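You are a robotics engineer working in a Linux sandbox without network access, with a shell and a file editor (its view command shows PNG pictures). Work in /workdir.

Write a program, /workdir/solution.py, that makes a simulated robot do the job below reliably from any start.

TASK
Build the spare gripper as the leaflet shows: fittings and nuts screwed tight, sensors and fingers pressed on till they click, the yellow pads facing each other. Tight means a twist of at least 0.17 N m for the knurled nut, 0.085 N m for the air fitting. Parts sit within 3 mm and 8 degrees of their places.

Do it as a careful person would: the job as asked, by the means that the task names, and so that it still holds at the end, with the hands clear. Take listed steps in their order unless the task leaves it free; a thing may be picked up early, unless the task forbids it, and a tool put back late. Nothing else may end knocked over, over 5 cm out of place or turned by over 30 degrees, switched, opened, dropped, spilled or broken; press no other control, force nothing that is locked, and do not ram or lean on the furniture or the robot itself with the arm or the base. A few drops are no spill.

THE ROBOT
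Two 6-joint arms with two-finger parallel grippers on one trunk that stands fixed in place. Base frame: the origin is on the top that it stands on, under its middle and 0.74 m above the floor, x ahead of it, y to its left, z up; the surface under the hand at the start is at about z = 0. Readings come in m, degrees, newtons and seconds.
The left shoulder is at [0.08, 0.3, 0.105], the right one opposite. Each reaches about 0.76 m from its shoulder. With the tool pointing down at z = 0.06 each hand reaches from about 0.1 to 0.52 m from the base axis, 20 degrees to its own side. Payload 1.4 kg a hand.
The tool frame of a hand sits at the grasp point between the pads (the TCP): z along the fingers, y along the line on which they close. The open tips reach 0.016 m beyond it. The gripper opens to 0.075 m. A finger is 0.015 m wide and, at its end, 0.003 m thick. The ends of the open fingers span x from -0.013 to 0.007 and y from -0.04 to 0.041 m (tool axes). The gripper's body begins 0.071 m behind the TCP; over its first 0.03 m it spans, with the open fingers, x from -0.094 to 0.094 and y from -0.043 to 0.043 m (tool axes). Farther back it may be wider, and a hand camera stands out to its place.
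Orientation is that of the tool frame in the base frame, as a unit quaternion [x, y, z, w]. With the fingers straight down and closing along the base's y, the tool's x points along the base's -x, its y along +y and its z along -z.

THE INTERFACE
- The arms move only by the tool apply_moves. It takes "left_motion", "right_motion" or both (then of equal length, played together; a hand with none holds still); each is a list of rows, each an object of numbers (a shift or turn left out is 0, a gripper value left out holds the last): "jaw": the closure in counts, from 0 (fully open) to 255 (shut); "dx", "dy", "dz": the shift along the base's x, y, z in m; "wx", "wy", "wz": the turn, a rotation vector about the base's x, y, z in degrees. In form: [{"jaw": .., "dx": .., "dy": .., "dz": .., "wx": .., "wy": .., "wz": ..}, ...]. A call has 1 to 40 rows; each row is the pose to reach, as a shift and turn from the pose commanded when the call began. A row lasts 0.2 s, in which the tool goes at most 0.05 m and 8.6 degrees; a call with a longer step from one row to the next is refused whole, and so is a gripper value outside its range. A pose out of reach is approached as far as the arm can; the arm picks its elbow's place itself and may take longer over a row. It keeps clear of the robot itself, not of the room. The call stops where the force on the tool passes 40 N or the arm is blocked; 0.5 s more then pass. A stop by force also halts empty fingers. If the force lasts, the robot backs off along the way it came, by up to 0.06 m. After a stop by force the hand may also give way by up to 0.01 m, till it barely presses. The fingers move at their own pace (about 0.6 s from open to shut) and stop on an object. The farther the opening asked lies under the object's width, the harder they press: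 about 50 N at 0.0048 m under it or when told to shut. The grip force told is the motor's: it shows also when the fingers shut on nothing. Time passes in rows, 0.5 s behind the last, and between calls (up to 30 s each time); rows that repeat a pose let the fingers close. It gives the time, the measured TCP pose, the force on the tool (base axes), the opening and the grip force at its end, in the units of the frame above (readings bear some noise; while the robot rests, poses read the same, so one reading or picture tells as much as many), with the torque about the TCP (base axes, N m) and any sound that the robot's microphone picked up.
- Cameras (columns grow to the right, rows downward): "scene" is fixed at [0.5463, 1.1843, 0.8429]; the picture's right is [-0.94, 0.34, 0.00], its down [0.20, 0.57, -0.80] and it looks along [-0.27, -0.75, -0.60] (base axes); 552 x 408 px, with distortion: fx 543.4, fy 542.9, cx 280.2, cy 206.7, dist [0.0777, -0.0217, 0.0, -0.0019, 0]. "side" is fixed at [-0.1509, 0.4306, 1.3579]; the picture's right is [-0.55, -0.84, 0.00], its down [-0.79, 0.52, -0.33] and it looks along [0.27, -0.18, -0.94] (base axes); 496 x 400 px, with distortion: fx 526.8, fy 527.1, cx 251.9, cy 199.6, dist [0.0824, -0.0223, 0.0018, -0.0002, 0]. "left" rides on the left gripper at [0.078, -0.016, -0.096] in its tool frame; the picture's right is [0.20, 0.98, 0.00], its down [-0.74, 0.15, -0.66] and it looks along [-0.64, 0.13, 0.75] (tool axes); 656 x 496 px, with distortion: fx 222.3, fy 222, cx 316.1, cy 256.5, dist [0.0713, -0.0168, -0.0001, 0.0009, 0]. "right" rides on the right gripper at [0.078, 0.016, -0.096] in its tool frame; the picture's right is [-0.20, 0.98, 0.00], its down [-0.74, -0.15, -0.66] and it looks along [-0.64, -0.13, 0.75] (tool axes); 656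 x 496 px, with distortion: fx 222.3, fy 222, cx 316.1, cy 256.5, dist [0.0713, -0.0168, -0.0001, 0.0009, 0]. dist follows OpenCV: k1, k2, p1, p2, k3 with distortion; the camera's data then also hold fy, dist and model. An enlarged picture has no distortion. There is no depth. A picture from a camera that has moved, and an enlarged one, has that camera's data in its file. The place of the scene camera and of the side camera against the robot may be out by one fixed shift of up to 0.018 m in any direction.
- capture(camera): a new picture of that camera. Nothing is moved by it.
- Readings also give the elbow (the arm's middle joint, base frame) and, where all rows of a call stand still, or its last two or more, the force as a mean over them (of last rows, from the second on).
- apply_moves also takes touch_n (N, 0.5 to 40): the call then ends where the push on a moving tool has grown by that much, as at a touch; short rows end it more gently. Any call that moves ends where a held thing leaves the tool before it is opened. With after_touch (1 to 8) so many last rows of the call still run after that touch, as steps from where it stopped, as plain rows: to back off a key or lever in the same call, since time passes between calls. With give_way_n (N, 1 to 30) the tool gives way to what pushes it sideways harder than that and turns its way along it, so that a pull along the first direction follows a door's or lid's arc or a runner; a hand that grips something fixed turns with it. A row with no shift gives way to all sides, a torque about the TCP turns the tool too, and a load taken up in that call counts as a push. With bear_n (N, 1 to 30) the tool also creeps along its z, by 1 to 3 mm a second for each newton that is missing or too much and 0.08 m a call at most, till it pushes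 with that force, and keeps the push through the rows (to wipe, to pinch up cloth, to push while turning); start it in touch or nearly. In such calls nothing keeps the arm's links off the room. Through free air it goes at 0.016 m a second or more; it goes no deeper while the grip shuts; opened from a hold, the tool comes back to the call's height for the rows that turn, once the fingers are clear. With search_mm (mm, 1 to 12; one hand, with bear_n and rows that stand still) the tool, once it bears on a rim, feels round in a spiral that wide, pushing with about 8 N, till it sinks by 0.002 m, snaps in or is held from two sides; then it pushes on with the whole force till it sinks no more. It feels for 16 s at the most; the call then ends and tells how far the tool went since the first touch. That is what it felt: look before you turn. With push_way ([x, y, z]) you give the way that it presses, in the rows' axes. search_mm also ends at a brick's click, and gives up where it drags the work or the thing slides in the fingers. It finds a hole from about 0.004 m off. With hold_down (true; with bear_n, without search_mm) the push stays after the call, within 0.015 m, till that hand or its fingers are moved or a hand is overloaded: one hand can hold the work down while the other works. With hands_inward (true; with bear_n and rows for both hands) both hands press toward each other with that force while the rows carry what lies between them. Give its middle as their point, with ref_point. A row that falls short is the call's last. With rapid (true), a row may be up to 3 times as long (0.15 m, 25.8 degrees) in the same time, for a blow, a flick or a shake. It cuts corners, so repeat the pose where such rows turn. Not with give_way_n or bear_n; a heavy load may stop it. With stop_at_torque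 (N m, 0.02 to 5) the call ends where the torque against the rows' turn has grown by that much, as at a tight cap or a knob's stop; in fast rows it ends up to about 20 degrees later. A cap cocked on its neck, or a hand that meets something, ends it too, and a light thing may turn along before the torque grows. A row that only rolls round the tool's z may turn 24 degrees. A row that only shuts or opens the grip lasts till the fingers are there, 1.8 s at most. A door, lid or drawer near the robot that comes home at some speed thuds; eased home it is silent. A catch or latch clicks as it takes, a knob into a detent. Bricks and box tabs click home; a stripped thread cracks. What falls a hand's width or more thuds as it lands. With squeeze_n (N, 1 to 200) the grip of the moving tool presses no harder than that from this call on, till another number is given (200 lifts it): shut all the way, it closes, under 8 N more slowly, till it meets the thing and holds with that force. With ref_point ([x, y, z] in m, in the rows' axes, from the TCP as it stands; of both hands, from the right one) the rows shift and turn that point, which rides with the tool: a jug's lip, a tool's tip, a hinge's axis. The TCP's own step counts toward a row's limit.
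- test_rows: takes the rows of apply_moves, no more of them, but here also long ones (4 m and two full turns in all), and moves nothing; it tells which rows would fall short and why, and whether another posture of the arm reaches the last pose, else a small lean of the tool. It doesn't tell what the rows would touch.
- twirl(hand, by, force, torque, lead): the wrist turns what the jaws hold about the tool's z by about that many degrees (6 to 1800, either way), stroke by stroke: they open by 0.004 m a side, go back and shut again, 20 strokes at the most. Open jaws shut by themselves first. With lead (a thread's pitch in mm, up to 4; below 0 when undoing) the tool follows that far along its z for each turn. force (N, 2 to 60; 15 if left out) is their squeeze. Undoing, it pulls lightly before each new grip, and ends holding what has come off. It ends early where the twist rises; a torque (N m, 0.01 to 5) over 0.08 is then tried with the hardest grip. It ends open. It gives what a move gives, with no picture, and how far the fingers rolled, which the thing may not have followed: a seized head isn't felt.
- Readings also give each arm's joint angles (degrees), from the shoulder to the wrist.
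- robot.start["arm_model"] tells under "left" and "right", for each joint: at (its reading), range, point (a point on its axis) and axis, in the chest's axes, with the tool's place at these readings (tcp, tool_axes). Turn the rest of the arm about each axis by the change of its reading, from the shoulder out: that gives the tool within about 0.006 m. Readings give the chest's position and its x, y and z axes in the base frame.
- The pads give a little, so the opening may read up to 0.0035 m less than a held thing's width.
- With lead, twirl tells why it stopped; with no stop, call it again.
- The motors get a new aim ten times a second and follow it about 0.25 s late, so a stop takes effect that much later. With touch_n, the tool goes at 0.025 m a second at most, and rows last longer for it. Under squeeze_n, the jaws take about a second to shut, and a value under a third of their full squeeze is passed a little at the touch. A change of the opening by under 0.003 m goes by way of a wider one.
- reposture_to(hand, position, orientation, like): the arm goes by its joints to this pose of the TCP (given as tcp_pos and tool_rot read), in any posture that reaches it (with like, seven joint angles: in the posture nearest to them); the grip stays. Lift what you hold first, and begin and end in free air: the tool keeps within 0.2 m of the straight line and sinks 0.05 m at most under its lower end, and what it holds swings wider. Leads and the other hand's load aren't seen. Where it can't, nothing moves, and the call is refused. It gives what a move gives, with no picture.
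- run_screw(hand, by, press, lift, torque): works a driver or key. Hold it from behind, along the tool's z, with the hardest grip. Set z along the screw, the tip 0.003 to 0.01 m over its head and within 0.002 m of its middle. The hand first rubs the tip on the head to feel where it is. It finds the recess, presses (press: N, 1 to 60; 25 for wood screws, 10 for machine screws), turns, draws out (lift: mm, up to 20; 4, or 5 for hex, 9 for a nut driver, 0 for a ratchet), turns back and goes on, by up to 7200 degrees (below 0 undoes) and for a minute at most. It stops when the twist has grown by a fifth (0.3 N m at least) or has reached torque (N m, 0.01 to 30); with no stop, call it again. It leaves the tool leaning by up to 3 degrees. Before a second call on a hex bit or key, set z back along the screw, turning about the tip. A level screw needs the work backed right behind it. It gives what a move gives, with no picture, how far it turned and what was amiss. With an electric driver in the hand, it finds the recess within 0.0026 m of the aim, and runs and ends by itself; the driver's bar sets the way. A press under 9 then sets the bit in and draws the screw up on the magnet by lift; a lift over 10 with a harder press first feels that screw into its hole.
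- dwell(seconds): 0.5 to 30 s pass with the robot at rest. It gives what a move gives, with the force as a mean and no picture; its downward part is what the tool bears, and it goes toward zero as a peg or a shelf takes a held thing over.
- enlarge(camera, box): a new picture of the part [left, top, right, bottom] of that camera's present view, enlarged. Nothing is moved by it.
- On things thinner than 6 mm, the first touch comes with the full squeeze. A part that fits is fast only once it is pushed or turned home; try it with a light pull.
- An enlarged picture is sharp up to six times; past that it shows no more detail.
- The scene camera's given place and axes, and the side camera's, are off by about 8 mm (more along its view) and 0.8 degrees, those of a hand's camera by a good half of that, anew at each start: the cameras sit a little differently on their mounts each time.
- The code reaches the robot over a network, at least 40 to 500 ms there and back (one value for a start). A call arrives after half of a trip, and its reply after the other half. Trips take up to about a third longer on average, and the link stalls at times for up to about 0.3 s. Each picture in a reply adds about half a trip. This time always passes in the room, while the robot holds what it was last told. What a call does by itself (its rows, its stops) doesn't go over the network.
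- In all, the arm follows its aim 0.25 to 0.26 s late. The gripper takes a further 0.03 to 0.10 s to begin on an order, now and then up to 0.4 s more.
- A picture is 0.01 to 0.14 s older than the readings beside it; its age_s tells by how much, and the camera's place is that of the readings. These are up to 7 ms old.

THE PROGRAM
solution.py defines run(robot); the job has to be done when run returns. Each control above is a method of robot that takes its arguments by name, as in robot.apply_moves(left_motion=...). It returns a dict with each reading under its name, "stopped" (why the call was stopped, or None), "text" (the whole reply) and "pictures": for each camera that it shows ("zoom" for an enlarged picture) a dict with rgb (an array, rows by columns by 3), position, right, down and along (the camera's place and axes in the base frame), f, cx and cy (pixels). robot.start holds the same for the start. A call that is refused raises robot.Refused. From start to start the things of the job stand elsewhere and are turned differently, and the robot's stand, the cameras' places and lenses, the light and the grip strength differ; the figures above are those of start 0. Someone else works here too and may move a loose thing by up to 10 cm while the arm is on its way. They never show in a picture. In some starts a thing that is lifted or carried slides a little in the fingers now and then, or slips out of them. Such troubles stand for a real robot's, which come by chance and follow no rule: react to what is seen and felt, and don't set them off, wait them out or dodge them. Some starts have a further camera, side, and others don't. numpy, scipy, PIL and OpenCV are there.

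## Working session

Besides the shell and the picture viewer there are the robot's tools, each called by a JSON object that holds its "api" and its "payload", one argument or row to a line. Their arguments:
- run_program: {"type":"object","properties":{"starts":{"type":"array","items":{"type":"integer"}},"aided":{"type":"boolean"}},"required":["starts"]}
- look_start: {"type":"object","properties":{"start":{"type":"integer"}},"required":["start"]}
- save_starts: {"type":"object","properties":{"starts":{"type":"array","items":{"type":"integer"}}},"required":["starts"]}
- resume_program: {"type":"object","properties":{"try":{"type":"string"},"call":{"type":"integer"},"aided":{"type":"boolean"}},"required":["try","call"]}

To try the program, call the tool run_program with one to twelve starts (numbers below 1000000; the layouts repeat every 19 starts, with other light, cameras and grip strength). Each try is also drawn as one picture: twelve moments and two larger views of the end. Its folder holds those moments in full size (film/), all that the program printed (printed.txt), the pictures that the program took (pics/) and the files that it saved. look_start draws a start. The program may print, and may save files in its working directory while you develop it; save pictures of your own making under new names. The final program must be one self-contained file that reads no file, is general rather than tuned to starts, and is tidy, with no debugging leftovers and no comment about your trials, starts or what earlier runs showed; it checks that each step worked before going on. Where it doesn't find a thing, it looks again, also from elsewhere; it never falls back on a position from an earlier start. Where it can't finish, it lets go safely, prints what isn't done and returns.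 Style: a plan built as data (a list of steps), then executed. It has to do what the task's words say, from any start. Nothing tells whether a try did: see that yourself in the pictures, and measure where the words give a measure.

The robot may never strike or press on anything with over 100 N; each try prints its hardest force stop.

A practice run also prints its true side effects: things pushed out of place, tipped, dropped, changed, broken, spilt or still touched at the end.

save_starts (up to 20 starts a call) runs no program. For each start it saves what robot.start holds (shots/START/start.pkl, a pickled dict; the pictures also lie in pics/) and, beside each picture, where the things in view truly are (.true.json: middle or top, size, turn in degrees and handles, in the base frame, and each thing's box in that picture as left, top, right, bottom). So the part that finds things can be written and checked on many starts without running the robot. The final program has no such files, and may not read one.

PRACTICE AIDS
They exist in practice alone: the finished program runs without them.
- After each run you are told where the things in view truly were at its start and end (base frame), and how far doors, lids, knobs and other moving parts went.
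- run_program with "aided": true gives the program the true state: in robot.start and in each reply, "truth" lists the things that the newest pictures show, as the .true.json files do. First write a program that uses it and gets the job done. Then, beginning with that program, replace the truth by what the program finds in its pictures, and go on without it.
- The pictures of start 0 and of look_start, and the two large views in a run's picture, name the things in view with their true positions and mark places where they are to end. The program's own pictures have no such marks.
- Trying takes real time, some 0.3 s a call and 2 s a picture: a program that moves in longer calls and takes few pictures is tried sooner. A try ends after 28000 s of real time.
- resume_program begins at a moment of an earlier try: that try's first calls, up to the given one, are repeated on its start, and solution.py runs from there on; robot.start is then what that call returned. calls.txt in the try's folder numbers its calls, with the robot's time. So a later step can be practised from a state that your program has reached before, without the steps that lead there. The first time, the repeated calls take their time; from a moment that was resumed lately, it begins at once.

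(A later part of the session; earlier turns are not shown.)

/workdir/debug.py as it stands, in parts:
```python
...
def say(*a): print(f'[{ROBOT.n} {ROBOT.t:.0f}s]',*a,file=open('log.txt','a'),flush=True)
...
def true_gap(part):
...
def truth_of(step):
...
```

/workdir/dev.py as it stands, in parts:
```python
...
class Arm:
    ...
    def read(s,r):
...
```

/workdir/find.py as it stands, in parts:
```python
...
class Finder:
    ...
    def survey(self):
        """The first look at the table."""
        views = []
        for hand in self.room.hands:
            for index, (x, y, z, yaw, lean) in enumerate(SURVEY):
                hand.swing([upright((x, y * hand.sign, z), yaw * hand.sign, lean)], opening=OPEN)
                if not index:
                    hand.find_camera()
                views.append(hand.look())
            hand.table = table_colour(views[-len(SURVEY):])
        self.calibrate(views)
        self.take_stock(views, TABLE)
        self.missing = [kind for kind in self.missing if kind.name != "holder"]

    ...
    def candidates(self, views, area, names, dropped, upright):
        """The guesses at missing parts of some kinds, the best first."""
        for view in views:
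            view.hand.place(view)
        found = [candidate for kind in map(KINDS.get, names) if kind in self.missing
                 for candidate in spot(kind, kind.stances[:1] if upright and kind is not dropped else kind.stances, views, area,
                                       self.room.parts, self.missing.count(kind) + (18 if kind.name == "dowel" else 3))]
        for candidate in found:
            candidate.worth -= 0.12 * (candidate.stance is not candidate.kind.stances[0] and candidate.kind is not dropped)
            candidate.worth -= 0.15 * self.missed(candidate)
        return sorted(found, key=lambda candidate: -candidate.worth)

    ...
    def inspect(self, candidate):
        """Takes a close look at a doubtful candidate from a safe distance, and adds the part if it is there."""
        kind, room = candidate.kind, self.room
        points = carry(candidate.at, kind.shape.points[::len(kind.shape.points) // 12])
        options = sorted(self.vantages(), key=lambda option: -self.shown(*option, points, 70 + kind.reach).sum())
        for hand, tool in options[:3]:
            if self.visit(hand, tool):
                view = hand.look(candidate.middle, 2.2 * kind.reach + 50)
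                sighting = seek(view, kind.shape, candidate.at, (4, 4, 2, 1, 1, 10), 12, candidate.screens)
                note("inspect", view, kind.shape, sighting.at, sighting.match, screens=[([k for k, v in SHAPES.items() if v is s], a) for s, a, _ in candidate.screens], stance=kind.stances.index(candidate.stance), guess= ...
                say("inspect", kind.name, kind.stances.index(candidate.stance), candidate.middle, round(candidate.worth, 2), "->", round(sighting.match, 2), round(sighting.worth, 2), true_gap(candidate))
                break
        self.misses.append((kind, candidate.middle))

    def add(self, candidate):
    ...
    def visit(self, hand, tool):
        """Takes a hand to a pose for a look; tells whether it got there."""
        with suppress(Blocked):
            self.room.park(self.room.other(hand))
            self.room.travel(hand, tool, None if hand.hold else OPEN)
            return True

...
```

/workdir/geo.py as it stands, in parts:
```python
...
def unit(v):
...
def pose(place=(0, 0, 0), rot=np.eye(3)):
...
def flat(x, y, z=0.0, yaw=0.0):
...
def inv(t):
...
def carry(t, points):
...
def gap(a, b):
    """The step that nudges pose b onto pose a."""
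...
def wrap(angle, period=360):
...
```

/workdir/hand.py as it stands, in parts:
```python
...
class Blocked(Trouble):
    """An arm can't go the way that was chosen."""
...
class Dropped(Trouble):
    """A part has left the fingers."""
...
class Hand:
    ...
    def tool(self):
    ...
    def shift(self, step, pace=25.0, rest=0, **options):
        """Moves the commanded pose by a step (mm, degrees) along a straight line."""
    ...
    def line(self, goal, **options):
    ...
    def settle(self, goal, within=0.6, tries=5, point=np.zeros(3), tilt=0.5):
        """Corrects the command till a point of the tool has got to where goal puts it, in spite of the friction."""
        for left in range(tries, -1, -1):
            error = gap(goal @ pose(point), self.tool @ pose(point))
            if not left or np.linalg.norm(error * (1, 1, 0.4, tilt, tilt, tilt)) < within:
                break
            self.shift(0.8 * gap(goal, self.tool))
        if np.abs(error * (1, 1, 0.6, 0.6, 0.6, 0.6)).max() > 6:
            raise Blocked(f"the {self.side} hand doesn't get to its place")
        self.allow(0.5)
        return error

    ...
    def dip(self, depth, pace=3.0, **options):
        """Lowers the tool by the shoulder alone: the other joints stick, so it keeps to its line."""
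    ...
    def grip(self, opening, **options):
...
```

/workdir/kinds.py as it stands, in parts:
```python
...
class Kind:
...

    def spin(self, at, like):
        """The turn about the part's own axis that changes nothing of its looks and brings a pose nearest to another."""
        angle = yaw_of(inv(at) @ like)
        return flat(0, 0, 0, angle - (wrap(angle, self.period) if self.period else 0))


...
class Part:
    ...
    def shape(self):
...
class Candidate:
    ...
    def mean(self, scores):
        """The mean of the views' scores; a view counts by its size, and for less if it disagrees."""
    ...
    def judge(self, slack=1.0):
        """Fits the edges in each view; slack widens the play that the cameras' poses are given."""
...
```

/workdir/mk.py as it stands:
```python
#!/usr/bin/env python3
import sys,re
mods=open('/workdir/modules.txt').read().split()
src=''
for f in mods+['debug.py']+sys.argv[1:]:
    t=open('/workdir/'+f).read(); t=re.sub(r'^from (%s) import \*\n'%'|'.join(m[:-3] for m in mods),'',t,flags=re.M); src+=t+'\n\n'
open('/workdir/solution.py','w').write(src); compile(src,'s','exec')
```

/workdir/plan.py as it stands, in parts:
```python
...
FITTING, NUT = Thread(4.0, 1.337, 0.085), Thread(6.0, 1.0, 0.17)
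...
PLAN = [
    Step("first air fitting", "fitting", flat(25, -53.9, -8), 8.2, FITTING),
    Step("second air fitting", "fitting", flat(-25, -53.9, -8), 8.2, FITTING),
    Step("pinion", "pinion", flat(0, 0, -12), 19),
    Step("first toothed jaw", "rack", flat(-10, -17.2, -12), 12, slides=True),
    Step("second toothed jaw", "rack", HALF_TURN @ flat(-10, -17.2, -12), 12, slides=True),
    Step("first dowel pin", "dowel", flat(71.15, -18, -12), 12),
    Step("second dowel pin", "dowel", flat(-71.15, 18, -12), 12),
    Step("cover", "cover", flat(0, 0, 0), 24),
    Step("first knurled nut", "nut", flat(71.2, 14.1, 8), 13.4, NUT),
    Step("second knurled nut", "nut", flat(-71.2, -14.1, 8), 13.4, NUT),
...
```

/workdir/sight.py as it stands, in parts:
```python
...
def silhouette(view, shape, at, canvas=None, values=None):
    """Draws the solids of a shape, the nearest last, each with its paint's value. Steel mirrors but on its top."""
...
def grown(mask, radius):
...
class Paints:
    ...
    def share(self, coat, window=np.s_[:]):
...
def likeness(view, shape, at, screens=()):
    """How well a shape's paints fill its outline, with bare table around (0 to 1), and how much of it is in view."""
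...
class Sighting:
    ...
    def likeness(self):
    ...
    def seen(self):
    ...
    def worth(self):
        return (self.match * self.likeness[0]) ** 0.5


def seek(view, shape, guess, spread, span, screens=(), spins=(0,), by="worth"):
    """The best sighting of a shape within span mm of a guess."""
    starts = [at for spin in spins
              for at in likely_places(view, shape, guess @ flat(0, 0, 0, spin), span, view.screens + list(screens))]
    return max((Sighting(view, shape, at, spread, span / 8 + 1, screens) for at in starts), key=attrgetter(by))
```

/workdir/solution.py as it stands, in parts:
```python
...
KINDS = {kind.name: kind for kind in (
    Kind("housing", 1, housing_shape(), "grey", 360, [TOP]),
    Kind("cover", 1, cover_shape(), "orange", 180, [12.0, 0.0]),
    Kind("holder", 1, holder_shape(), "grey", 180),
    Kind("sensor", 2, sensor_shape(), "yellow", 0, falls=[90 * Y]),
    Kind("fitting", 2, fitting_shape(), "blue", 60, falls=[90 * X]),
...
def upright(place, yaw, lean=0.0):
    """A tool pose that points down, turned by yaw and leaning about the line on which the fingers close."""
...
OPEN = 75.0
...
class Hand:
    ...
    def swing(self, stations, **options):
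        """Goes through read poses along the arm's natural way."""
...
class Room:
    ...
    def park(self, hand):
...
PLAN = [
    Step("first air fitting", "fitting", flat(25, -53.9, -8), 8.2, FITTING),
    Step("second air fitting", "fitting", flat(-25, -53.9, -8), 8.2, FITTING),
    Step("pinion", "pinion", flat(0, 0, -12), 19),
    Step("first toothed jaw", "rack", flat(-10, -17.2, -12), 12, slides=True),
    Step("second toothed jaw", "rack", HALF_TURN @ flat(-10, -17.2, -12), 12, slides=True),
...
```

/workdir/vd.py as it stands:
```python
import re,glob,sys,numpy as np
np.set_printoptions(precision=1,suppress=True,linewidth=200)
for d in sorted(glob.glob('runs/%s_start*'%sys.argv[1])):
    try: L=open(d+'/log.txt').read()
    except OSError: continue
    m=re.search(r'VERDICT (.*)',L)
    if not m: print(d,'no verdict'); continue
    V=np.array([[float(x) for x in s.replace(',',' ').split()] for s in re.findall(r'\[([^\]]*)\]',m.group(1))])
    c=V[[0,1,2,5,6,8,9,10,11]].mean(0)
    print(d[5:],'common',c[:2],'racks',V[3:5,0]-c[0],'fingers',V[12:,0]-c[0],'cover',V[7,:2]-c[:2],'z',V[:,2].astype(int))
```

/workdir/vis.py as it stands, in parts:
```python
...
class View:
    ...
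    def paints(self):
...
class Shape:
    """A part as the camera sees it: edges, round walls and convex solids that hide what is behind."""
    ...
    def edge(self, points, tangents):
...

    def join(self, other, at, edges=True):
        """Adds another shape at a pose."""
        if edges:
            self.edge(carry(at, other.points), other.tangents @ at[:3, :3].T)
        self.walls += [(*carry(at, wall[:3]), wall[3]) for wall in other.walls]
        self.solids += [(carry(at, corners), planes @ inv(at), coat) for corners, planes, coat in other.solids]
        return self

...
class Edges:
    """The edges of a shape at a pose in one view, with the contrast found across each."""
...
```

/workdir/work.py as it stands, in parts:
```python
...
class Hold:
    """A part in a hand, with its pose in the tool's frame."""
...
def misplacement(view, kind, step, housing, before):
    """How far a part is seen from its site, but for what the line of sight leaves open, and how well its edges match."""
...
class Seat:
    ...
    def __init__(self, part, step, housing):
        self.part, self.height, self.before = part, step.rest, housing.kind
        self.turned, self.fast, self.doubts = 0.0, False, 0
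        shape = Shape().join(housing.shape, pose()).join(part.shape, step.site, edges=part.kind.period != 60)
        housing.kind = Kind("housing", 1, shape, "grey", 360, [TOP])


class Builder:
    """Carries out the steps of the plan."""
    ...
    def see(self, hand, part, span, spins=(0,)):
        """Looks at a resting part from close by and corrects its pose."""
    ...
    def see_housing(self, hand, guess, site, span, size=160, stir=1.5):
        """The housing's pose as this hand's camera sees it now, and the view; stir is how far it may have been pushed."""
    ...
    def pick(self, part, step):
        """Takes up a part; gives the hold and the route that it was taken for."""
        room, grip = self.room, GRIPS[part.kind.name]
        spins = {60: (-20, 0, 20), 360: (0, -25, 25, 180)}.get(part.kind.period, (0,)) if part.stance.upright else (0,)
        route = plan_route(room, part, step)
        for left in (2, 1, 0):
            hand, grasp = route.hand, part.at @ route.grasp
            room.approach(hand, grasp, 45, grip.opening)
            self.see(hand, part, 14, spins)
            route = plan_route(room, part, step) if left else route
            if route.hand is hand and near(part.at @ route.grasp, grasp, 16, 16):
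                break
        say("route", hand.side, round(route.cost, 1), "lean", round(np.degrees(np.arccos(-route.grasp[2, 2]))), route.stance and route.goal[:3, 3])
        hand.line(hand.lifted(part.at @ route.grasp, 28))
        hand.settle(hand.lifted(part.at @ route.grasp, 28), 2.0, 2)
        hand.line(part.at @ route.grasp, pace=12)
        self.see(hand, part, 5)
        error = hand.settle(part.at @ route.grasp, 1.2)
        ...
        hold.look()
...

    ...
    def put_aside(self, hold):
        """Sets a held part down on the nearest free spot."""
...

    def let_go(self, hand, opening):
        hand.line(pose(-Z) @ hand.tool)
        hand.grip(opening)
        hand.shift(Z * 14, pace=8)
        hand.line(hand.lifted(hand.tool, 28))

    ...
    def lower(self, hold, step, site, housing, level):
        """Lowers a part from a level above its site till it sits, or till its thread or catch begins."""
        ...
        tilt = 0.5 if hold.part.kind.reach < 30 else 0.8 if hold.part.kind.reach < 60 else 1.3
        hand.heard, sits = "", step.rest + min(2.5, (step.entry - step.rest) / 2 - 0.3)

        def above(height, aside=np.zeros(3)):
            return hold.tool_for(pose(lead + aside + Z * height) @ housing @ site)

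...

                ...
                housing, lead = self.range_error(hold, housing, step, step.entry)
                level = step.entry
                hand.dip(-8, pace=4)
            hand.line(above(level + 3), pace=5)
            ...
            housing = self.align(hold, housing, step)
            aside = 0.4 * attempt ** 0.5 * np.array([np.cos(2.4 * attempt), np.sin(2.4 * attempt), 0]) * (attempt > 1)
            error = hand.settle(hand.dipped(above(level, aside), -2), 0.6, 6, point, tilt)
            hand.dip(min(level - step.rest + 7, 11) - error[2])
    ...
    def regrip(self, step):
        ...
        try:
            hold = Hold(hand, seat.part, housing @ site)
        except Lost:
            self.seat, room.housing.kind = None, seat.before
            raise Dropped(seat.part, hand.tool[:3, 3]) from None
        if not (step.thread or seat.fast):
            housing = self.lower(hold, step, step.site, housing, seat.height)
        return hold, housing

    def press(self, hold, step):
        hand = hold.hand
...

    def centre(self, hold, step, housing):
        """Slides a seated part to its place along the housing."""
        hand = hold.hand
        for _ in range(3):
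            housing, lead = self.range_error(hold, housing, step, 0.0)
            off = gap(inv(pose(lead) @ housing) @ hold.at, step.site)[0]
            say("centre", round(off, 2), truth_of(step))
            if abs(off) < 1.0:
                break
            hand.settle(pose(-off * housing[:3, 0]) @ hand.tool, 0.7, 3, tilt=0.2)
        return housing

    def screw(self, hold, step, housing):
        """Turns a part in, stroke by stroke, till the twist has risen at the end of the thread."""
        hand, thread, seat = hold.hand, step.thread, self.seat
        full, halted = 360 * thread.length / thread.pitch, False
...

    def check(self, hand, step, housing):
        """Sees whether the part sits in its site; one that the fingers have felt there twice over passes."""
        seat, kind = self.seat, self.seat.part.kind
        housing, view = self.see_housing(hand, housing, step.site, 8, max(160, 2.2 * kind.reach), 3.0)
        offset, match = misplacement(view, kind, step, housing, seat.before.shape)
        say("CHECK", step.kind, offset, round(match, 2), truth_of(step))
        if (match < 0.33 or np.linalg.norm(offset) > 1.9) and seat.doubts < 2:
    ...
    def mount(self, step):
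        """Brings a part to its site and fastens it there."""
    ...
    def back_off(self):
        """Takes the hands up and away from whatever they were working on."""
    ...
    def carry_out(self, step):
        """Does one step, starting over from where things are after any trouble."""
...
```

```bash
cd /workdir && mkdir -p old/ctx11 && cp *.py old/ctx11/ && python3 - <<'E'
import re
def sub(f,a,b):
    t=open(f).read(); assert t.count(a)==1,(f,a,t.count(a)); open(f,'w').write(t.replace(a,b))
# proof
sub('sight.py','''        return (self.match * self.likeness[0]) ** 0.5

''','''        return (self.match * self.likeness[0]) ** 0.5

    @property
    def proof(self):
        """The stricter measure for a close view: edges on every side and of every direction, and bare table around."""
        view, at = self.view, self.view.pose @ self.relative
        scale = view.scale(at[:3, 3])
        width = max(1.5, 0.4 * scale)
        edges = Edges(view, self.shape, at, 3 * width, view.screens + list(self.screens), 2.0 if scale > 3 else 1.0)
        if len(edges.points) < 10:
            return 0.0
        support, weakest = edges.support(at, width), []
        for vectors, period in ((edges.normals, 180), (edges.pixels - edges.pixels.mean(0), 360)):
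            bearings = np.degrees(np.arctan2(vectors[:, 1], vectors[:, 0]))
            sectors = np.abs(wrap(bearings - np.arange(12)[:, None] * period / 12, period)) < period / 6
            weakest.append(((sectors @ support + 1) / (sectors.sum(1) + 2)).min())
        own = silhouette(view, self.shape, at)
        rim = grown(own, 6 * scale) & ~grown(own, 2 * scale) & view.paints.free
        for other, where, _ in self.screens:
            rim &= ~grown(silhouette(view, other, where), 2 * scale)
        bare = (view.paints.share("bare")[rim].sum() + 10) / (rim.sum() + 20)
        return (support.mean() ** 2 * np.prod(weakest) * bare ** 2 * self.likeness[0]) ** (1 / 7)

''')
sub('kinds.py','''    def spin(self, at, like):''','''    def spins(self, stance):
        """The turns about its own axis by which a part may have been mistaken from afar."""
        return {60: (0, -20, 20), 360: (0, -25, 25, 180)}.get(self.period, (0,)) if stance.upright else (0,)

    def spin(self, at, like):''')
sub('find.py','''candidate.at, (4, 4, 2, 1, 1, 10), 12, candidate.screens)
''','''candidate.at, (4, 4, 2, 1, 1, 10), 12, candidate.screens, kind.spins(candidate.stance))
''')
sub('find.py','''round(sighting.worth, 2), true_gap(candidate))
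                break
''','''round(sighting.worth, 2), "proof", round(sighting.proof, 2), true_gap(candidate))
                if sighting.proof > (0.42 if candidate.stance.upright else 0.5):
                    candidate.at, candidate.sightings, candidate.worth = sighting.at, [sighting], 0.6
                    return self.add(candidate)
                break
''')
sub('vis.py','''    def join(self, other, at, edges=True):
        """Adds another shape at a pose."""
        if edges:
            self.edge(carry(at, other.points), other.tangents @ at[:3, :3].T)
        self.walls +=''','''    def join(self, other, at, edges=True, walls=True):
        """Adds another shape at a pose."""
        if edges:
            self.edge(carry(at, other.points), other.tangents @ at[:3, :3].T)
        if walls:
            self.walls +=''')
sub('work.py','''        shape = Shape().join(housing.shape, pose()).join(part.shape, step.site, edges=part.kind.period != 60)
''','''        shape = Shape().join(housing.shape, pose())
        shape.join(part.shape, step.site, edges=part.kind.period != 60 and not step.slides, walls=not step.slides)
''')
sub('work.py','''        spins = {60: (-20, 0, 20), 360: (0, -25, 25, 180)}.get(part.kind.period, (0,)) if part.stance.upright else (0,)
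''','')
sub('work.py','self.see(hand, part, 14, spins)','self.see(hand, part, 14, part.kind.spins(part.stance))')
t=open('work.py').read(); a=t.index('    def centre(self'); b=t.index('    def screw(self')
t=t[:a]+'''    def centre(self, hold, step, housing):
        """Slides a seated part to its place along the housing, looking at it with the fingers open."""
        hand, slack, last = hold.hand, 0.3, np.inf
        for left in range(4, -1, -1):
            self.release(hand, hold.grip.width + step.play)
            housing, offset, match = self.judge(hand, step, housing)
            say("centre", offset, round(match, 2), truth_of(step))
            if abs(offset[0]) < 0.9 or match < 0.33 or not left:
                return housing
            slack, last = slack + 0.6 * (abs(offset[0] - last) < 0.6), offset[0]
            hold = self.seize(hand, housing @ pose(X * offset[0]) @ step.site)
            off = gap(inv(housing) @ hold.at, step.site)[0]
            hand.settle(pose(-(off + np.clip(off, -slack, slack)) * housing[:3, 0]) @ hand.tool, 0.7, 3, tilt=0.2)

'''+t[b:]
open('work.py','w').write(t)
sub('work.py','''    def let_go(self, hand, opening):
        hand.line(pose(-Z) @ hand.tool)
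        hand.grip(opening)
        hand.shift''','''    def release(self, hand, opening):
        """Eases the push on a held part and opens the fingers."""
        if hand.hold:
            hand.line(pose(-Z) @ hand.tool)
            hand.grip(opening)

    def let_go(self, hand, opening):
        self.release(hand, opening)
        hand.shift''')
sub('work.py','''        try:
            hold = Hold(hand, seat.part, housing @ site)
        except Lost:
            self.seat, room.housing.kind = None, seat.before
            raise Dropped(seat.part, hand.tool[:3, 3]) from None
        if not (step.thread or seat.fast):
            housing = self.lower(hold, step, step.site, housing, seat.height)
        return hold, housing
''','''        try:
            hold = self.seize(hand, housing @ site)
        except Lost:
            self.seat, room.housing.kind = None, seat.before
            raise Dropped(seat.part, hand.tool[:3, 3]) from None
        if not (step.thread or seat.fast):
            housing = self.lower(hold, step, step.site, housing, seat.height)
        return hold, housing
''')
t=open('work.py').read()
t=t.replace('hold = self.seize(hand, housing @ site)','hold = Hold(hand, seat.part, housing @ site)').replace('hold = self.seize(hand, housing @ pose','hold = Hold(hand, hold.part, housing @ pose')
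open('work.py','w').write(t)
sub('work.py','''    def check(self, hand, step, housing):
        """Sees whether the part sits in its site; one that the fingers have felt there twice over passes."""
        seat, kind = self.seat, self.seat.part.kind
        housing, view = self.see_housing(hand, housing, step.site, 8, max(160, 2.2 * kind.reach), 3.0)
        offset, match = misplacement(view, kind, step, housing, seat.before.shape)
''','''    def judge(self, hand, step, housing):
        """The housing's pose, how far the seated part is from its site and how well it is seen."""
        kind = self.seat.part.kind
        housing, view = self.see_housing(hand, housing, step.site, 8, max(160, 2.2 * kind.reach), 3.0)
        return housing, *misplacement(view, kind, step, housing, self.seat.before.shape)

    def check(self, hand, step, housing):
        """Sees whether the part sits in its site; one that the fingers have felt there twice over passes."""
        seat = self.seat
        _, offset, match = self.judge(hand, step, housing)
''')
# lower
sub('work.py','''        hand.heard, sits = "", step.rest + min(2.5, (step.entry - step.rest) / 2 - 0.3)
''','''        hand.heard, sits = "", step.rest + min(2.5, (step.entry - step.rest) / 2 - 0.3)
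        ahead = unit((hold.at[:3, 3] - (hand.tool @ hand.mount())[:3, 3]) * (1, 1, 0))
''')
sub('work.py','''                level = step.entry
                hand.dip(-8, pace=4)''','''                level, lead = step.entry, lead + 0.5 * ahead
                hand.dip(-8, pace=4)''')
sub('work.py','''            aside = 0.4 * attempt ** 0.5 * np.array([np.cos(2.4 * attempt), np.sin(2.4 * attempt), 0]) * (attempt > 1)
''','''            aside = attempt ** 0.5 * (0.55 * np.cos(2.4 * attempt) * ahead + 0.35 * np.sin(2.4 * attempt) * np.cross(Z, ahead)) * (attempt > 1)
''')
t=open('plan.py').read()
t=t.replace('8.2, FITTING','7.4, FITTING').replace('flat(0, 0, -12), 19)','flat(0, 0, -12), 19.7)').replace('-18, -12), 12)','-18, -12), 12.3)').replace(' 18, -12), 12)',' 18, -12), 12.3)').replace('13.4, NUT','14, NUT').replace('-34.8','-35.1')
open('plan.py','w').write(t)
sub('hand.py','''        for left in range(tries, -1, -1):
            error = gap(goal @ pose(point), self.tool @ pose(point))
            if not left or np.linalg.norm(error * (1, 1, 0.4, tilt, tilt, tilt)) < within:
                break
            self.shift(0.8 * gap(goal, self.tool))
        if np.abs(error * (1, 1, 0.6, 0.6, 0.6, 0.6)).max() > 6:
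            raise Blocked(f"the {self.side} hand doesn't get to its place")
''','''        worst = np.inf
        for left in range(tries, -1, -1):
            error = gap(goal @ pose(point), self.tool @ pose(point))
            before, worst = worst, np.abs(error * (1, 1, 0.6, 0.6, 0.6, 0.6)).max()
            if worst > 6 and (not left or worst > before - 1):
                raise Blocked(f"the {self.side} hand doesn't get to its place")
            if not left or np.linalg.norm(error * (1, 1, 0.4, tilt, tilt, tilt)) < within:
                break
            self.shift(0.8 * gap(goal, self.tool) * min(8 / worst, 1))
''')
E
cat plan.py | tail -17; cat geo.py; python3 vd.py 027; cat t52.py | head -30
```

```text
HALF_TURN = flat(0, 0, 0, 180)
PLAN = [
    Step("first air fitting", "fitting", flat(25, -53.9, -8), 7.4, FITTING),
    Step("second air fitting", "fitting", flat(-25, -53.9, -8), 7.4, FITTING),
    Step("pinion", "pinion", flat(0, 0, -12), 19.7),
    Step("first toothed jaw", "rack", flat(-10, -17.2, -12), 12, slides=True),
    Step("second toothed jaw", "rack", HALF_TURN @ flat(-10, -17.2, -12), 12, slides=True),
    Step("first dowel pin", "dowel", flat(71.15, -18, -12), 12.3),
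    Step("second dowel pin", "dowel", flat(-71.15, 18, -12), 12.3),
    Step("cover", "cover", flat(0, 0, 0), 24),
    Step("first knurled nut", "nut", flat(71.2, 14.1, 8), 14, NUT),
    Step("second knurled nut", "nut", flat(-71.2, -14.1, 8), 14, NUT),
    Step("first sensor", "sensor", flat(25, 52.2, -18), 18.1, click=True),
    Step("second sensor", "sensor", flat(-25, 52.2, -18), 18.1, click=True),
    Step("first finger", "finger", flat(-35.1, -7.9, 10), 14, click=True, slides=True),
    Step("second finger", "finger", HALF_TURN @ flat(-35.1, -7.9, 10), 14, click=True, slides=True),
]
from collections import namedtuple
from contextlib import suppress
from functools import cached_property, lru_cache
from operator import attrgetter
from typing import NamedTuple

import cv2
import numpy as np
from scipy.spatial import ConvexHull, cKDTree
from scipy.spatial.transform import Rotation

X, Y, Z = np.eye(3)


def unit(v):
    return np.asarray(v, float) / max(np.linalg.norm(v), 1e-12)


def turn(vector):
    """Rotation matrix of a rotation vector in degrees."""
    return cv2.Rodrigues(np.radians(np.asarray(vector, float)))[0]


def angles(rot):
    """Rotation vector in degrees of a rotation matrix."""
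    return np.degrees(Rotation.from_matrix(rot[:3, :3]).as_rotvec())


def pose(place=(0, 0, 0), rot=np.eye(3)):
    out = np.eye(4)
    out[:3, :3], out[:3, 3] = rot, place
    return out


def flat(x, y, z=0.0, yaw=0.0):
    return pose((x, y, z), turn(Z * yaw))


def inv(t):
    return pose(-t[:3, :3].T @ t[:3, 3], t[:3, :3].T)


def carry(t, points):
    return np.asarray(points, float) @ t[:3, :3].T + t[:3, 3]


def nudge(t, step):
    """The pose shifted by step[:3] and turned about its own origin by step[3:], in outer axes."""
    return pose(t[:3, 3] + step[:3], turn(step[3:]) @ t[:3, :3])


def gap(a, b):
    """The step that nudges pose b onto pose a."""
    return np.r_[a[:3, 3] - b[:3, 3], angles(a[:3, :3] @ b[:3, :3].T)]


def wrap(angle, period=360):
    return (angle + period / 2) % period - period / 2


def yaw_of(t):
    return np.degrees(np.arctan2(t[1, 0] - t[0, 1], t[0, 0] + t[1, 1]))


def squared(matrix):
    u, _, vt = np.linalg.svd(matrix)
    return u @ vt


def near(tools, tool, distance, angle):
    """Which tool poses are within a distance and an angle of one."""
    cosine = (np.einsum("...ij,ij", tools[..., :3, :3], tool[:3, :3]) - 1) / 2
    return (np.linalg.norm(tools[..., :3, 3] - tool[:3, 3], axis=-1) < distance) & (cosine > np.cos(np.radians(angle)))
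runs/027_start100 no verdict
027_start101 common [-0.  -0.5] racks [-0.9 -0.2] fingers [-0.7 -0.2] cover [0.5 0.2] z [0 0 0 0 0 0 0 0 0 0 0 0 0 0]
027_start102 common [-0.4  0.3] racks [-0.9 -1.8] fingers [-1.4 -2.3] cover [-1.3  0.4] z [0 0 0 0 0 0 0 0 0 0 0 0 0 0]
027_start103 common [-0.1 -0.6] racks [ 0.5 -1.2] fingers [ 1.  -1.7] cover [-0.5 -0.6] z [0 0 0 0 0 0 0 0 0 0 0 0 0 0]
027_start104 common [-0.2 -0.5] racks [ 1.3 -0.4] fingers [ 1.5 -0.6] cover [-0.1 -0. ] z [0 0 0 0 0 0 0 0 0 0 0 0 0 0]
027_start105 common [-0.1  0.3] racks [-1.5 -2.2] fingers [-1.7 -2.4] cover [-0.6 -0.9] z [0 0 0 0 0 0 0 0 0 0 0 0 0 0]
027_start106 common [ 0.2 -0.5] racks [ 0.9 -0.8] fingers [ 0.6 -1.5] cover [-0.1 -1. ] z [0 0 0 0 0 0 0 0 0 0 0 0 0 0]
027_start107 common [-0.3 -0.5] racks [-0.1  0.5] fingers [0.1 0.3] cover [ 0.7 -0. ] z [0 0 0 0 0 0 0 0 0 0 0 0 0 0]
027_start108 common [ 0.1 -0.4] racks [-1.1 -1.7] fingers [-0.4 -2.3] cover [-0.7  0.1] z [0 0 0 0 0 0 0 0 0 0 0 0 0 0]
027_start110 common [-0.2 -0.2] racks [-1.4 -1.6] fingers [-0.7 -1.6] cover [-0.6  0.7] z [0 0 0 0 0 0 0 0 0 0 0 0 0 0]
import re,glob,sys
from show import *
from plan import PLAN
R={}
for d in sorted(glob.glob('runs/%s_start*'%sys.argv[1])):
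    L=open(d+'/log.txt').read()
    for step in PLAN:
        if '===== '+step.name not in L: continue
        whole=L[L.index('===== '+step.name)+6:].split('=====')[0]
        c=re.findall(r'\[(\d+) \d+s\] CHECK',whole)
        if not c: continue
        n=int(c[-1]); v=loadn(f'{d}/n{n:04d}_housing.pkl'); H=v.d['at']; P=loadn(f'{d}/n{n:04d}_check.pkl').d['at']
        off=gap(inv(H)@P,step.site)[:3]; ray=unit(step.site[:3,3]+KINDS[step.kind].middle*(0,0,1)-carry(inv(H),v.pose[:3,3])); e=unit(np.cross(Z,ray)); up=np.cross(ray,e); a=unit(ray*(1,1,0))
        tr=re.findall(r'\] try.*end \[([^\]]*)\]',whole); end=np.array(tr[-1].split(),float)
        R.setdefault(step.kind,[]).append([off@up,off@e,off@ray,end[:3]@a,end[:3]@e,end[2],len(tr)])
for k,r in R.items(): r=np.array(r); print(k,len(r),'check up,across,ray',np.median(r[:,:3],0),r[:,:3].std(0),'| end along,across,z,tries',r[:,3:].mean(0),r[:,3:].std(0))
```

```bash
cd /workdir && grep -h DONE runs/027_start*/log.txt; grep -h "===== first air" runs/027_start*/log.txt | head -3; grep -H -B3 -A1 "TROUBLE" runs/027_start*/log.txt | cut -c1-210 | grep -v "^--" | head -60; cat shapes.py
```

```text
[810 1087s] DONE cpu 172
[1190 1834s] DONE cpu 215
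[1085 1709s] DONE cpu 333
[1091 1378s] DONE cpu 186
[1126 1678s] DONE cpu 207
[903 1447s] DONE cpu 176
[956 1292s] DONE cpu 188
[1244 1858s] DONE cpu 255
[1109 1671s] DONE cpu 195
[38 51s] ===== first air fitting cpu 51
[38 49s] ===== first air fitting cpu 53
[38 59s] ===== first air fitting cpu 50
runs/027_start102/log.txt-[494 707s] held 0.46 news [-1.75 -0.64  0.65  1.7  -0.99  0.78] surprise 8.2 taken [-1.58 -0.43  0.42  1.04 -0.69  0.59]
runs/027_start102/log.txt-[494 707s] travel left 7 2.0 [269.37 153.87 100.87]
runs/027_start102/log.txt-[495 710s] STOP left stopped in row 7 (left hand): the held thing left the tool; the commanded pose is now the measured one
runs/027_start102/log.txt:[495 710s] TROUBLE the rack has left the fingers in ['mount', 'fetch', 'approach', 'travel', 'swing', 'play']
runs/027_start102/log.txt-[497 713s] travel left 1 71.1 [304.37 342.18 184.82]
runs/027_start103/log.txt-[183 296s] CHECKPOINT 2
runs/027_start103/log.txt-[183 296s] ===== pinion cpu 63
runs/027_start103/log.txt-[183 296s] travel right 18 -25.8 [17.81 80.45 75.  ]
runs/027_start103/log.txt:[183 296s] TROUBLE there is no clear way for the right arm in ['mount', 'fetch', 'pick', 'approach', 'travel']
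runs/027_start103/log.txt-[185 300s] travel right 1 21.9 [ 225. -320.  165.]
runs/027_start103/log.txt-[192 312s] gripped p [18.62 81.02 28.98] lag [-0.1  1.1 -1.2] f [ 0.8  2.9 -0.4] tq [-0.04 -0.05 -0.04] w 12.5 g 59 
runs/027_start103/log.txt-[195 314s] held 0.54 news [-3.94 -0.28  0.17  2.28 -2.85  0.28] surprise 16.2 taken [-3.39 -0.25 -0.34  1.61 -2.17  0.73]
runs/027_start103/log.txt-[195 314s] travel left 18 -40.0 [176.83  -6.87  97.55]
runs/027_start103/log.txt:[195 314s] TROUBLE there is no clear way for the left arm in ['mount', 'fetch', 'approach', 'travel']
runs/027_start103/log.txt-[197 317s] travel left 16 8.1 [174.79 134.29  55.55]
runs/027_start103/log.txt-[400 606s] found dowel 0 [324.44 573.13  14.  ] 0 0.51 true [ -75.4 -575.1] yaw -119.0 tilt 0
runs/027_start103/log.txt-[400 606s] travel left 4 2.0 [326.27 571.3   78.66]
runs/027_start103/log.txt-[402 620s] see dowel [-3.11 -1.29 -1.32 -0.02 -0.37  0.44] 0.35 0.07
runs/027_start103/log.txt:[402 620s] TROUBLE the dowel isn't where it was in ['mount', 'fetch', 'pick', 'see']
runs/027_start103/log.txt-[404 623s] travel left 1 17.0 [362.62 404.36 134.85]
runs/027_start103/log.txt-[456 717s] found dowel 1 [332.62 412.25   5.  ] -87 0.49 true [ -83.6 -414.3] yaw -119.0 tilt 0
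runs/027_start103/log.txt-[456 717s] travel left 4 2.0 [333.12 402.27  62.  ]
runs/027_start103/log.txt-[458 738s] see dowel [ 0.48 -8.97 -0.79  0.21  0.03  3.77] 0.26 0.29
runs/027_start103/log.txt:[458 738s] TROUBLE the dowel isn't where it was in ['mount', 'fetch', 'pick', 'see']
runs/027_start103/log.txt-[460 740s] travel left 1 1.8 [311.73 351.43 130.79]
runs/027_start103/log.txt-[512 846s] travel left 11 0.5 [370.05 404.46  62.  ]
runs/027_start103/log.txt-[514 864s] see dowel [-9.03 -2.05  3.42 -0.   -0.19 -1.47] 0.4 0.45
runs/027_start103/log.txt-[514 864s] route left 84.4 lean 90 [240.1 144.9   5. ]
runs/027_start103/log.txt:[517 868s] TROUBLE the left hand doesn't get to its place in ['mount', 'fetch', 'pick', 'settle']
runs/027_start103/log.txt-[519 871s] travel left 1 2.0 [363.68 402.34  62.  ]
runs/027_start103/log.txt-[525 879s] STOP left stops so far: 1, the hardest at 43 N | stopped in row 2 (left hand): the force on the tool passed its limit at 43 N (the readings are from after the stop); the com
runs/027_start103/log.txt-[526 879s] see dowel [ 4.49  2.03  0.71 -0.    0.03  0.3 ] 0.49 0.41
runs/027_start103/log.txt-[529 882s] STOP left stops so far: 2, the hardest at 47 N | stopped in row 2 (left hand): the force on the tool passed its limit at 47 N (the readings are from after the stop); the com
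runs/027_start103/log.txt:[531 884s] TROUBLE the left hand doesn't get to its place in ['mount', 'fetch', 'pick', 'settle']
runs/027_start103/log.txt-[533 886s] travel left 1 2.0 [364.63 404.38  62.  ]
runs/027_start103/log.txt-[540 895s] see dowel [ 0.65 -3.9   0.66 -0.   -0.09 -2.37] 0.39 0.33
runs/027_start103/log.txt-[545 900s] at grasp [ 0.26 -2.32 -7.32 -0.76 -0.11  0.13] true [-111.3 -397.7] yaw -119.0 tilt 0
runs/027_start103/log.txt-[546 901s] missed p [370.37 391.6   24.84] lag [ 2.9 -0.9 27. ] f [ 0.6 -0.8 35.9] tq [-0.01  0.18  0.05] w 0.0 g 40 stops so far: 2, the hardest at 47 N
runs/027_start103/log.txt:[547 902s] TROUBLE the dowel isn't where it was in ['mount', 'fetch', 'pick', '__init__']
runs/027_start103/log.txt-[549 904s] travel left 18 -2.7 [406.17 256.   126.7 ]
runs/027_start103/log.txt-[984 1556s] travel right 4 2.0 [ 225. -320.  165.]
runs/027_start103/log.txt-[985 1561s] travel left 3 1.0 [380.77 318.3   85.  ]
runs/027_start103/log.txt-[987 1565s] see finger [-10.74  -0.93  -3.31   1.55  -0.5   -5.  ] 0.2 0.25
runs/027_start103/log.txt:[987 1565s] TROUBLE the finger isn't where it was in ['mount', 'fetch', 'pick', 'see']
runs/027_start103/log.txt-[989 1567s] travel left 1 68.0 [355.16 196.86 113.4 ]
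runs/027_start105/log.txt-[957 1438s] press 12 [ 3.7 -1.3 13.7] 
runs/027_start105/log.txt-[958 1441s] press 16 [ 4.  -0.4 16.2] 
runs/027_start105/log.txt-[959 1443s] press 22 [ 5.2  0.1 21.8] 
runs/027_start105/log.txt:[959 1443s] TROUBLE the first sensor didn't click in ['mount', 'press']
runs/027_start105/log.txt-[963 1448s] travel left 24 -1.4 [285.15 337.37 107.  ]
runs/027_start106/log.txt-[738 1193s] press 12 [ 2.6 -0.3  8.3] 
runs/027_start106/log.txt-[739 1195s] press 16 [ 2.2 -0.6 14.8] 
runs/027_start106/log.txt-[740 1198s] press 22 [ 1.3 -0.4 20.8] 
runs/027_start106/log.txt:[740 1198s] TROUBLE the second sensor didn't click in ['mount', 'press']
runs/027_start106/log.txt-[744 1202s] travel left 1 0.0 [361.8  138.94 107.  ]
runs/027_start107/log.txt-[926 1249s] centre 1.44 TRUE [ 1.  -0.6 -1. ] yaw 0 tilt 1 H [0.353, 0.185] -78.0
runs/027_start107/log.txt-[934 1257s] housing [ 0.61 -0.27  0.9  -0.21  0.01 -0.08] 0.61
runs/027_start107/log.txt-[934 1257s] CHECK finger [ 1.9  -0.02 -0.37] 0.84 TRUE [ 1.  -0.6 -1. ] yaw 0 tilt 0 H [0.353, 0.185] -78.0
runs/027_start107/log.txt:[934 1257s] TROUBLE the second finger isn't seen in its place in ['mount', 'check']
runs/027_start107/log.txt-[936 1260s] travel left 18 1.9 [362.66 154.62 133.  ]
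from vis import *

TOP = 38.0  # height of the housing's top face; the housing's frame lies in that face


def housing_shape():
    s = Shape(2.0).block(-85, 85, -33.9, 33.9, -27.4, -12, "b")
    s.loop([(-85, -33.9, 0), (85, -33.9, 0), (85, 33.9, 0), (-85, 33.9, 0)])
    s.block(-41.9, 41.9, -68.9, -33.9, -27.4, 0.2, "tsb")
    s.paint("slate").block(-39.9, 39.9, 33.9, 64, -27.4, 0.1, "tsb").paint("grey")
    for k in (1, -1):
        s.block(k * 58.2, k * 85, -33.9, 33.9, -12, 0).block(-58.2, 58.2, k * 25.2, k * 33.9, -12, 0)
        s.block(k * 15, k * 58.2, -9.5, 9.5, -12, -0.4).block(k * 38.35, k * 58.2, -k * 9.5, -k * 25.2, -12, -0.4, "t")
        s.line((k * 58.2, -33.9, 0), (k * 58.2, 33.9, 0)).line((-58.2, k * 25.2, 0), (58.2, k * 25.2, 0))
        s.line((k * 15, -9.5, -0.4), (k * 15, 9.5, -0.4)).line((k * 15, k * 9.5, -0.4), (k * 58.2, k * 9.5, -0.4))
        s.line((k * 85, 33.9, 0), (k * 85, 33.9, -27.4)).line((k * 85, -33.9, 0), (k * 85, -33.9, -27.4))
        s.ring(5.3, 0, k * 71.15, -k * 18).ring(6.55, 0.2, k * 25, -53.9).ring(6.4, 0.1, k * 25, 52.2)
        s.barrel(2.7, 0, 21.35, k * 71.2, k * 14.1, "st")
    return s.barrel(2.95, -12, 7)


def cover_shape():
    s = Shape(2.0).paint("orange").block(-85, 85, -27.9, 27.9, 0, 8, "tsb").ring(7.8, 8)
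    for k in (1, -1):
        s.ring(5.7, 8, k * 71.2, -k * 18).ring(3.6, 8, k * 71.2, k * 14.1)
        s.loop([(k * x, k * y, 8) for x, y in ((18.1, 10.7), (54.2, 10.7), (54.2, 24), (18.1, 24))])
    return s


def fitting_shape():
    s = Shape(0.7).paint("blue").barrel(7.97, 32.3, 36, edges="st").ring(3.96, 36).paint("chrome")
    s.barrel(6.3, 1.3, 8, edges="sb").barrel(8.27, 24.2, 32.3, edges="st")
    corners = [(10.4 * np.cos(a), 10.4 * np.sin(a)) for a in np.arange(6) * np.pi / 3]
    for z in (8, 24.2):
        s.loop([(x, y, z) for x, y in corners])
    for x, y in corners:
        s.line((x, y, 8), (x, y, 24.2))
    return s.solid([(x, y, z) for x, y in corners for z in (8, 24.2)])


def pinion_shape():
    return Shape(0.7).paint("brass").barrel(6.9, 12, 26, edges="st").ring(3.3, 26).barrel(10.1, 0, 12, edges="sb")


def rack_shape():
    s = Shape(1.0).paint("steel").block(-38, 38, -7.2, 7.2, 0, 11.5, "tsb").block(-32.8, -19.2, -5.3, 5.3, 11.5, 21.5, "st")
    return s.block(-30.5, -21.5, -4.5, 4.5, 21.5, 35, "st").block(-29, -23, -3, 3, 35, 36, "t")


def dowel_shape():
    return Shape(0.6).paint("steel").barrel(5, 1.2, 26.7, edges="stb").ring(3.7, 28).barrel(3.7, 0, 28, edges="")


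def nut_shape():
    return Shape(0.7).paint("brass").barrel(12.1, 6.3, 17.8, edges="stb").ring(3.4, 18).barrel(7.5, 0, 6.3, edges="sb")


def sensor_shape():
    s = Shape(0.7).paint("yellow").barrel(7.95, 17.6, 38, edges="sb").ring(6.5, 40.3).paint("chrome")
    return s.barrel(5.95, 0.5, 17.6, edges="sb").barrel(4.6, 38, 47, edges="st").ring(3.6, 47)


def finger_shape():
    s = Shape(1.2).paint("yellow").block(7.8, 10.4, -1.95, 17.6, 40, 67, "tsb")
    s.paint("black").block(-10.15, 7.8, -18.5, 18.5, 0, 20.8, "tsb")
    root = [(-10.15, -2.9, 20.8), (7.8, -2.9, 20.8), (7.8, 18.6, 20.8), (-10.15, 18.6, 20.8)]
    tip = [(-2.7, -2.9, 68), (7.8, -2.9, 68), (7.8, 18.6, 68), (-2.7, 18.6, 68)]
    for a, b in zip(root, tip):
        s.line(a, b)
    waist = list(0.6 * np.array(root) + 0.4 * np.array(tip))
    return s.loop(tip).solid(root + waist).solid(waist + tip)


def holder_shape():
    s = Shape(2.0).block(-66, 66, -42, 42, 0, 26, "tsb")
    for x in (-48, 0, 48):
        s.ring(6.5, 26, x, -24).ring(6.5, 26, x, 24)
    return s


def rest_shape():
    return Shape().block(-65, -55, -34, 34, 0, 12).block(55, 65, -34, 34, 0, 12)


def mast_shape():
    return Shape().barrel(49, 0, 31).barrel(40, 31, 88).barrel(19, 88, 900)


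@lru_cache
def claw_shape(width):
    """The robot's own two fingers at an opening, in the tool's frame."""
    s = Shape(1.0)
    for k in (1, -1):
        def at(*corners):
            return [(x, k * (width / 2 + y), z) for x, y, z in corners]
        s.line(*at((6.5, 3.0, 11.1), (6.5, 7.4, -13.5))).line(*at((6.5, 7.4, -13.5), (6.5, 20.5, -45)))
        s.line(*at((6.5, -0.3, 11.1), (6.5, 2.7, -45))).line(*at((-6.1, -0.3, 12.75), (-43.2, 1.5, -30)))
        s.line(*at((6.7, -0.3, 12.8), (6.7, 3.0, 12.8)))
        s.solid(at((6.5, -0.3, 12.8), (6.5, 3, 12.8), (4, -0.3, 15), (-4, -0.3, 15), (-4, 3, 15),
                   (6.5, 7.4, -13.5), (6.5, 1, -13.5), (-29, 0.8, -13.5), (-29, 7.4, -13.5)))
        s.solid(at((6.5, 7.4, -13.5), (6.5, 1, -13.5), (-29, 0.8, -13.5), (-29, 7.4, -13.5),
                   (6.5, 3, -52), (6.5, 23.5, -52), (-62, 2.5, -52), (-62, 23.5, -52)))
    return s.block(-94, 7, -50, 50, -100, -64)
```

```bash
cd /workdir && python3 - <<'E'
def sub(f,a,b):
    t=open(f).read(); assert t.count(a)==1,(f,a,t.count(a)); open(f,'w').write(t.replace(a,b))
sub('find.py','''        found = [candidate for kind in map(KINDS.get, names) if kind in self.missing
''','''        found = [candidate for kind in dict.fromkeys(self.missing) if kind.name in names
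''')
sub('find.py','''                hand.swing([upright((x, y * hand.sign, z), yaw * hand.sign, lean)], opening=OPEN)
''','''                with suppress(Blocked):
                    hand.swing([upright((x, y * hand.sign, z), yaw * hand.sign, lean)], opening=OPEN)
''')
open('work.py','a').write('''
    def withdraw(self):
        """Lets go safely of whatever is still held and takes both hands clear."""
        with suppress(Trouble):
            self.back_off()
        for hand in self.room.hands:
            with suppress(Trouble):
                if hand.hold:
                    self.put_aside(hand.hold)
            with suppress(Trouble):
                self.room.park(hand)
''')
open('main.py','w').write('''from work import *


def run(robot):
    builder, steps = Builder(robot), list(PLAN)
    try:
        builder.finder.survey()
        while steps:
            builder.carry_out(steps[0])
            steps.pop(0)
    except Hopeless as trouble:
        print(f"Giving up: {trouble}.")
    builder.withdraw()
    print("Not done: " + ", ".join(step.name for step in steps) if steps else "The gripper is built.")
''')
E
./mk.py x5.py && python3 -m pyflakes solution.py 2>/dev/null | head
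```

```text
(no output)
```

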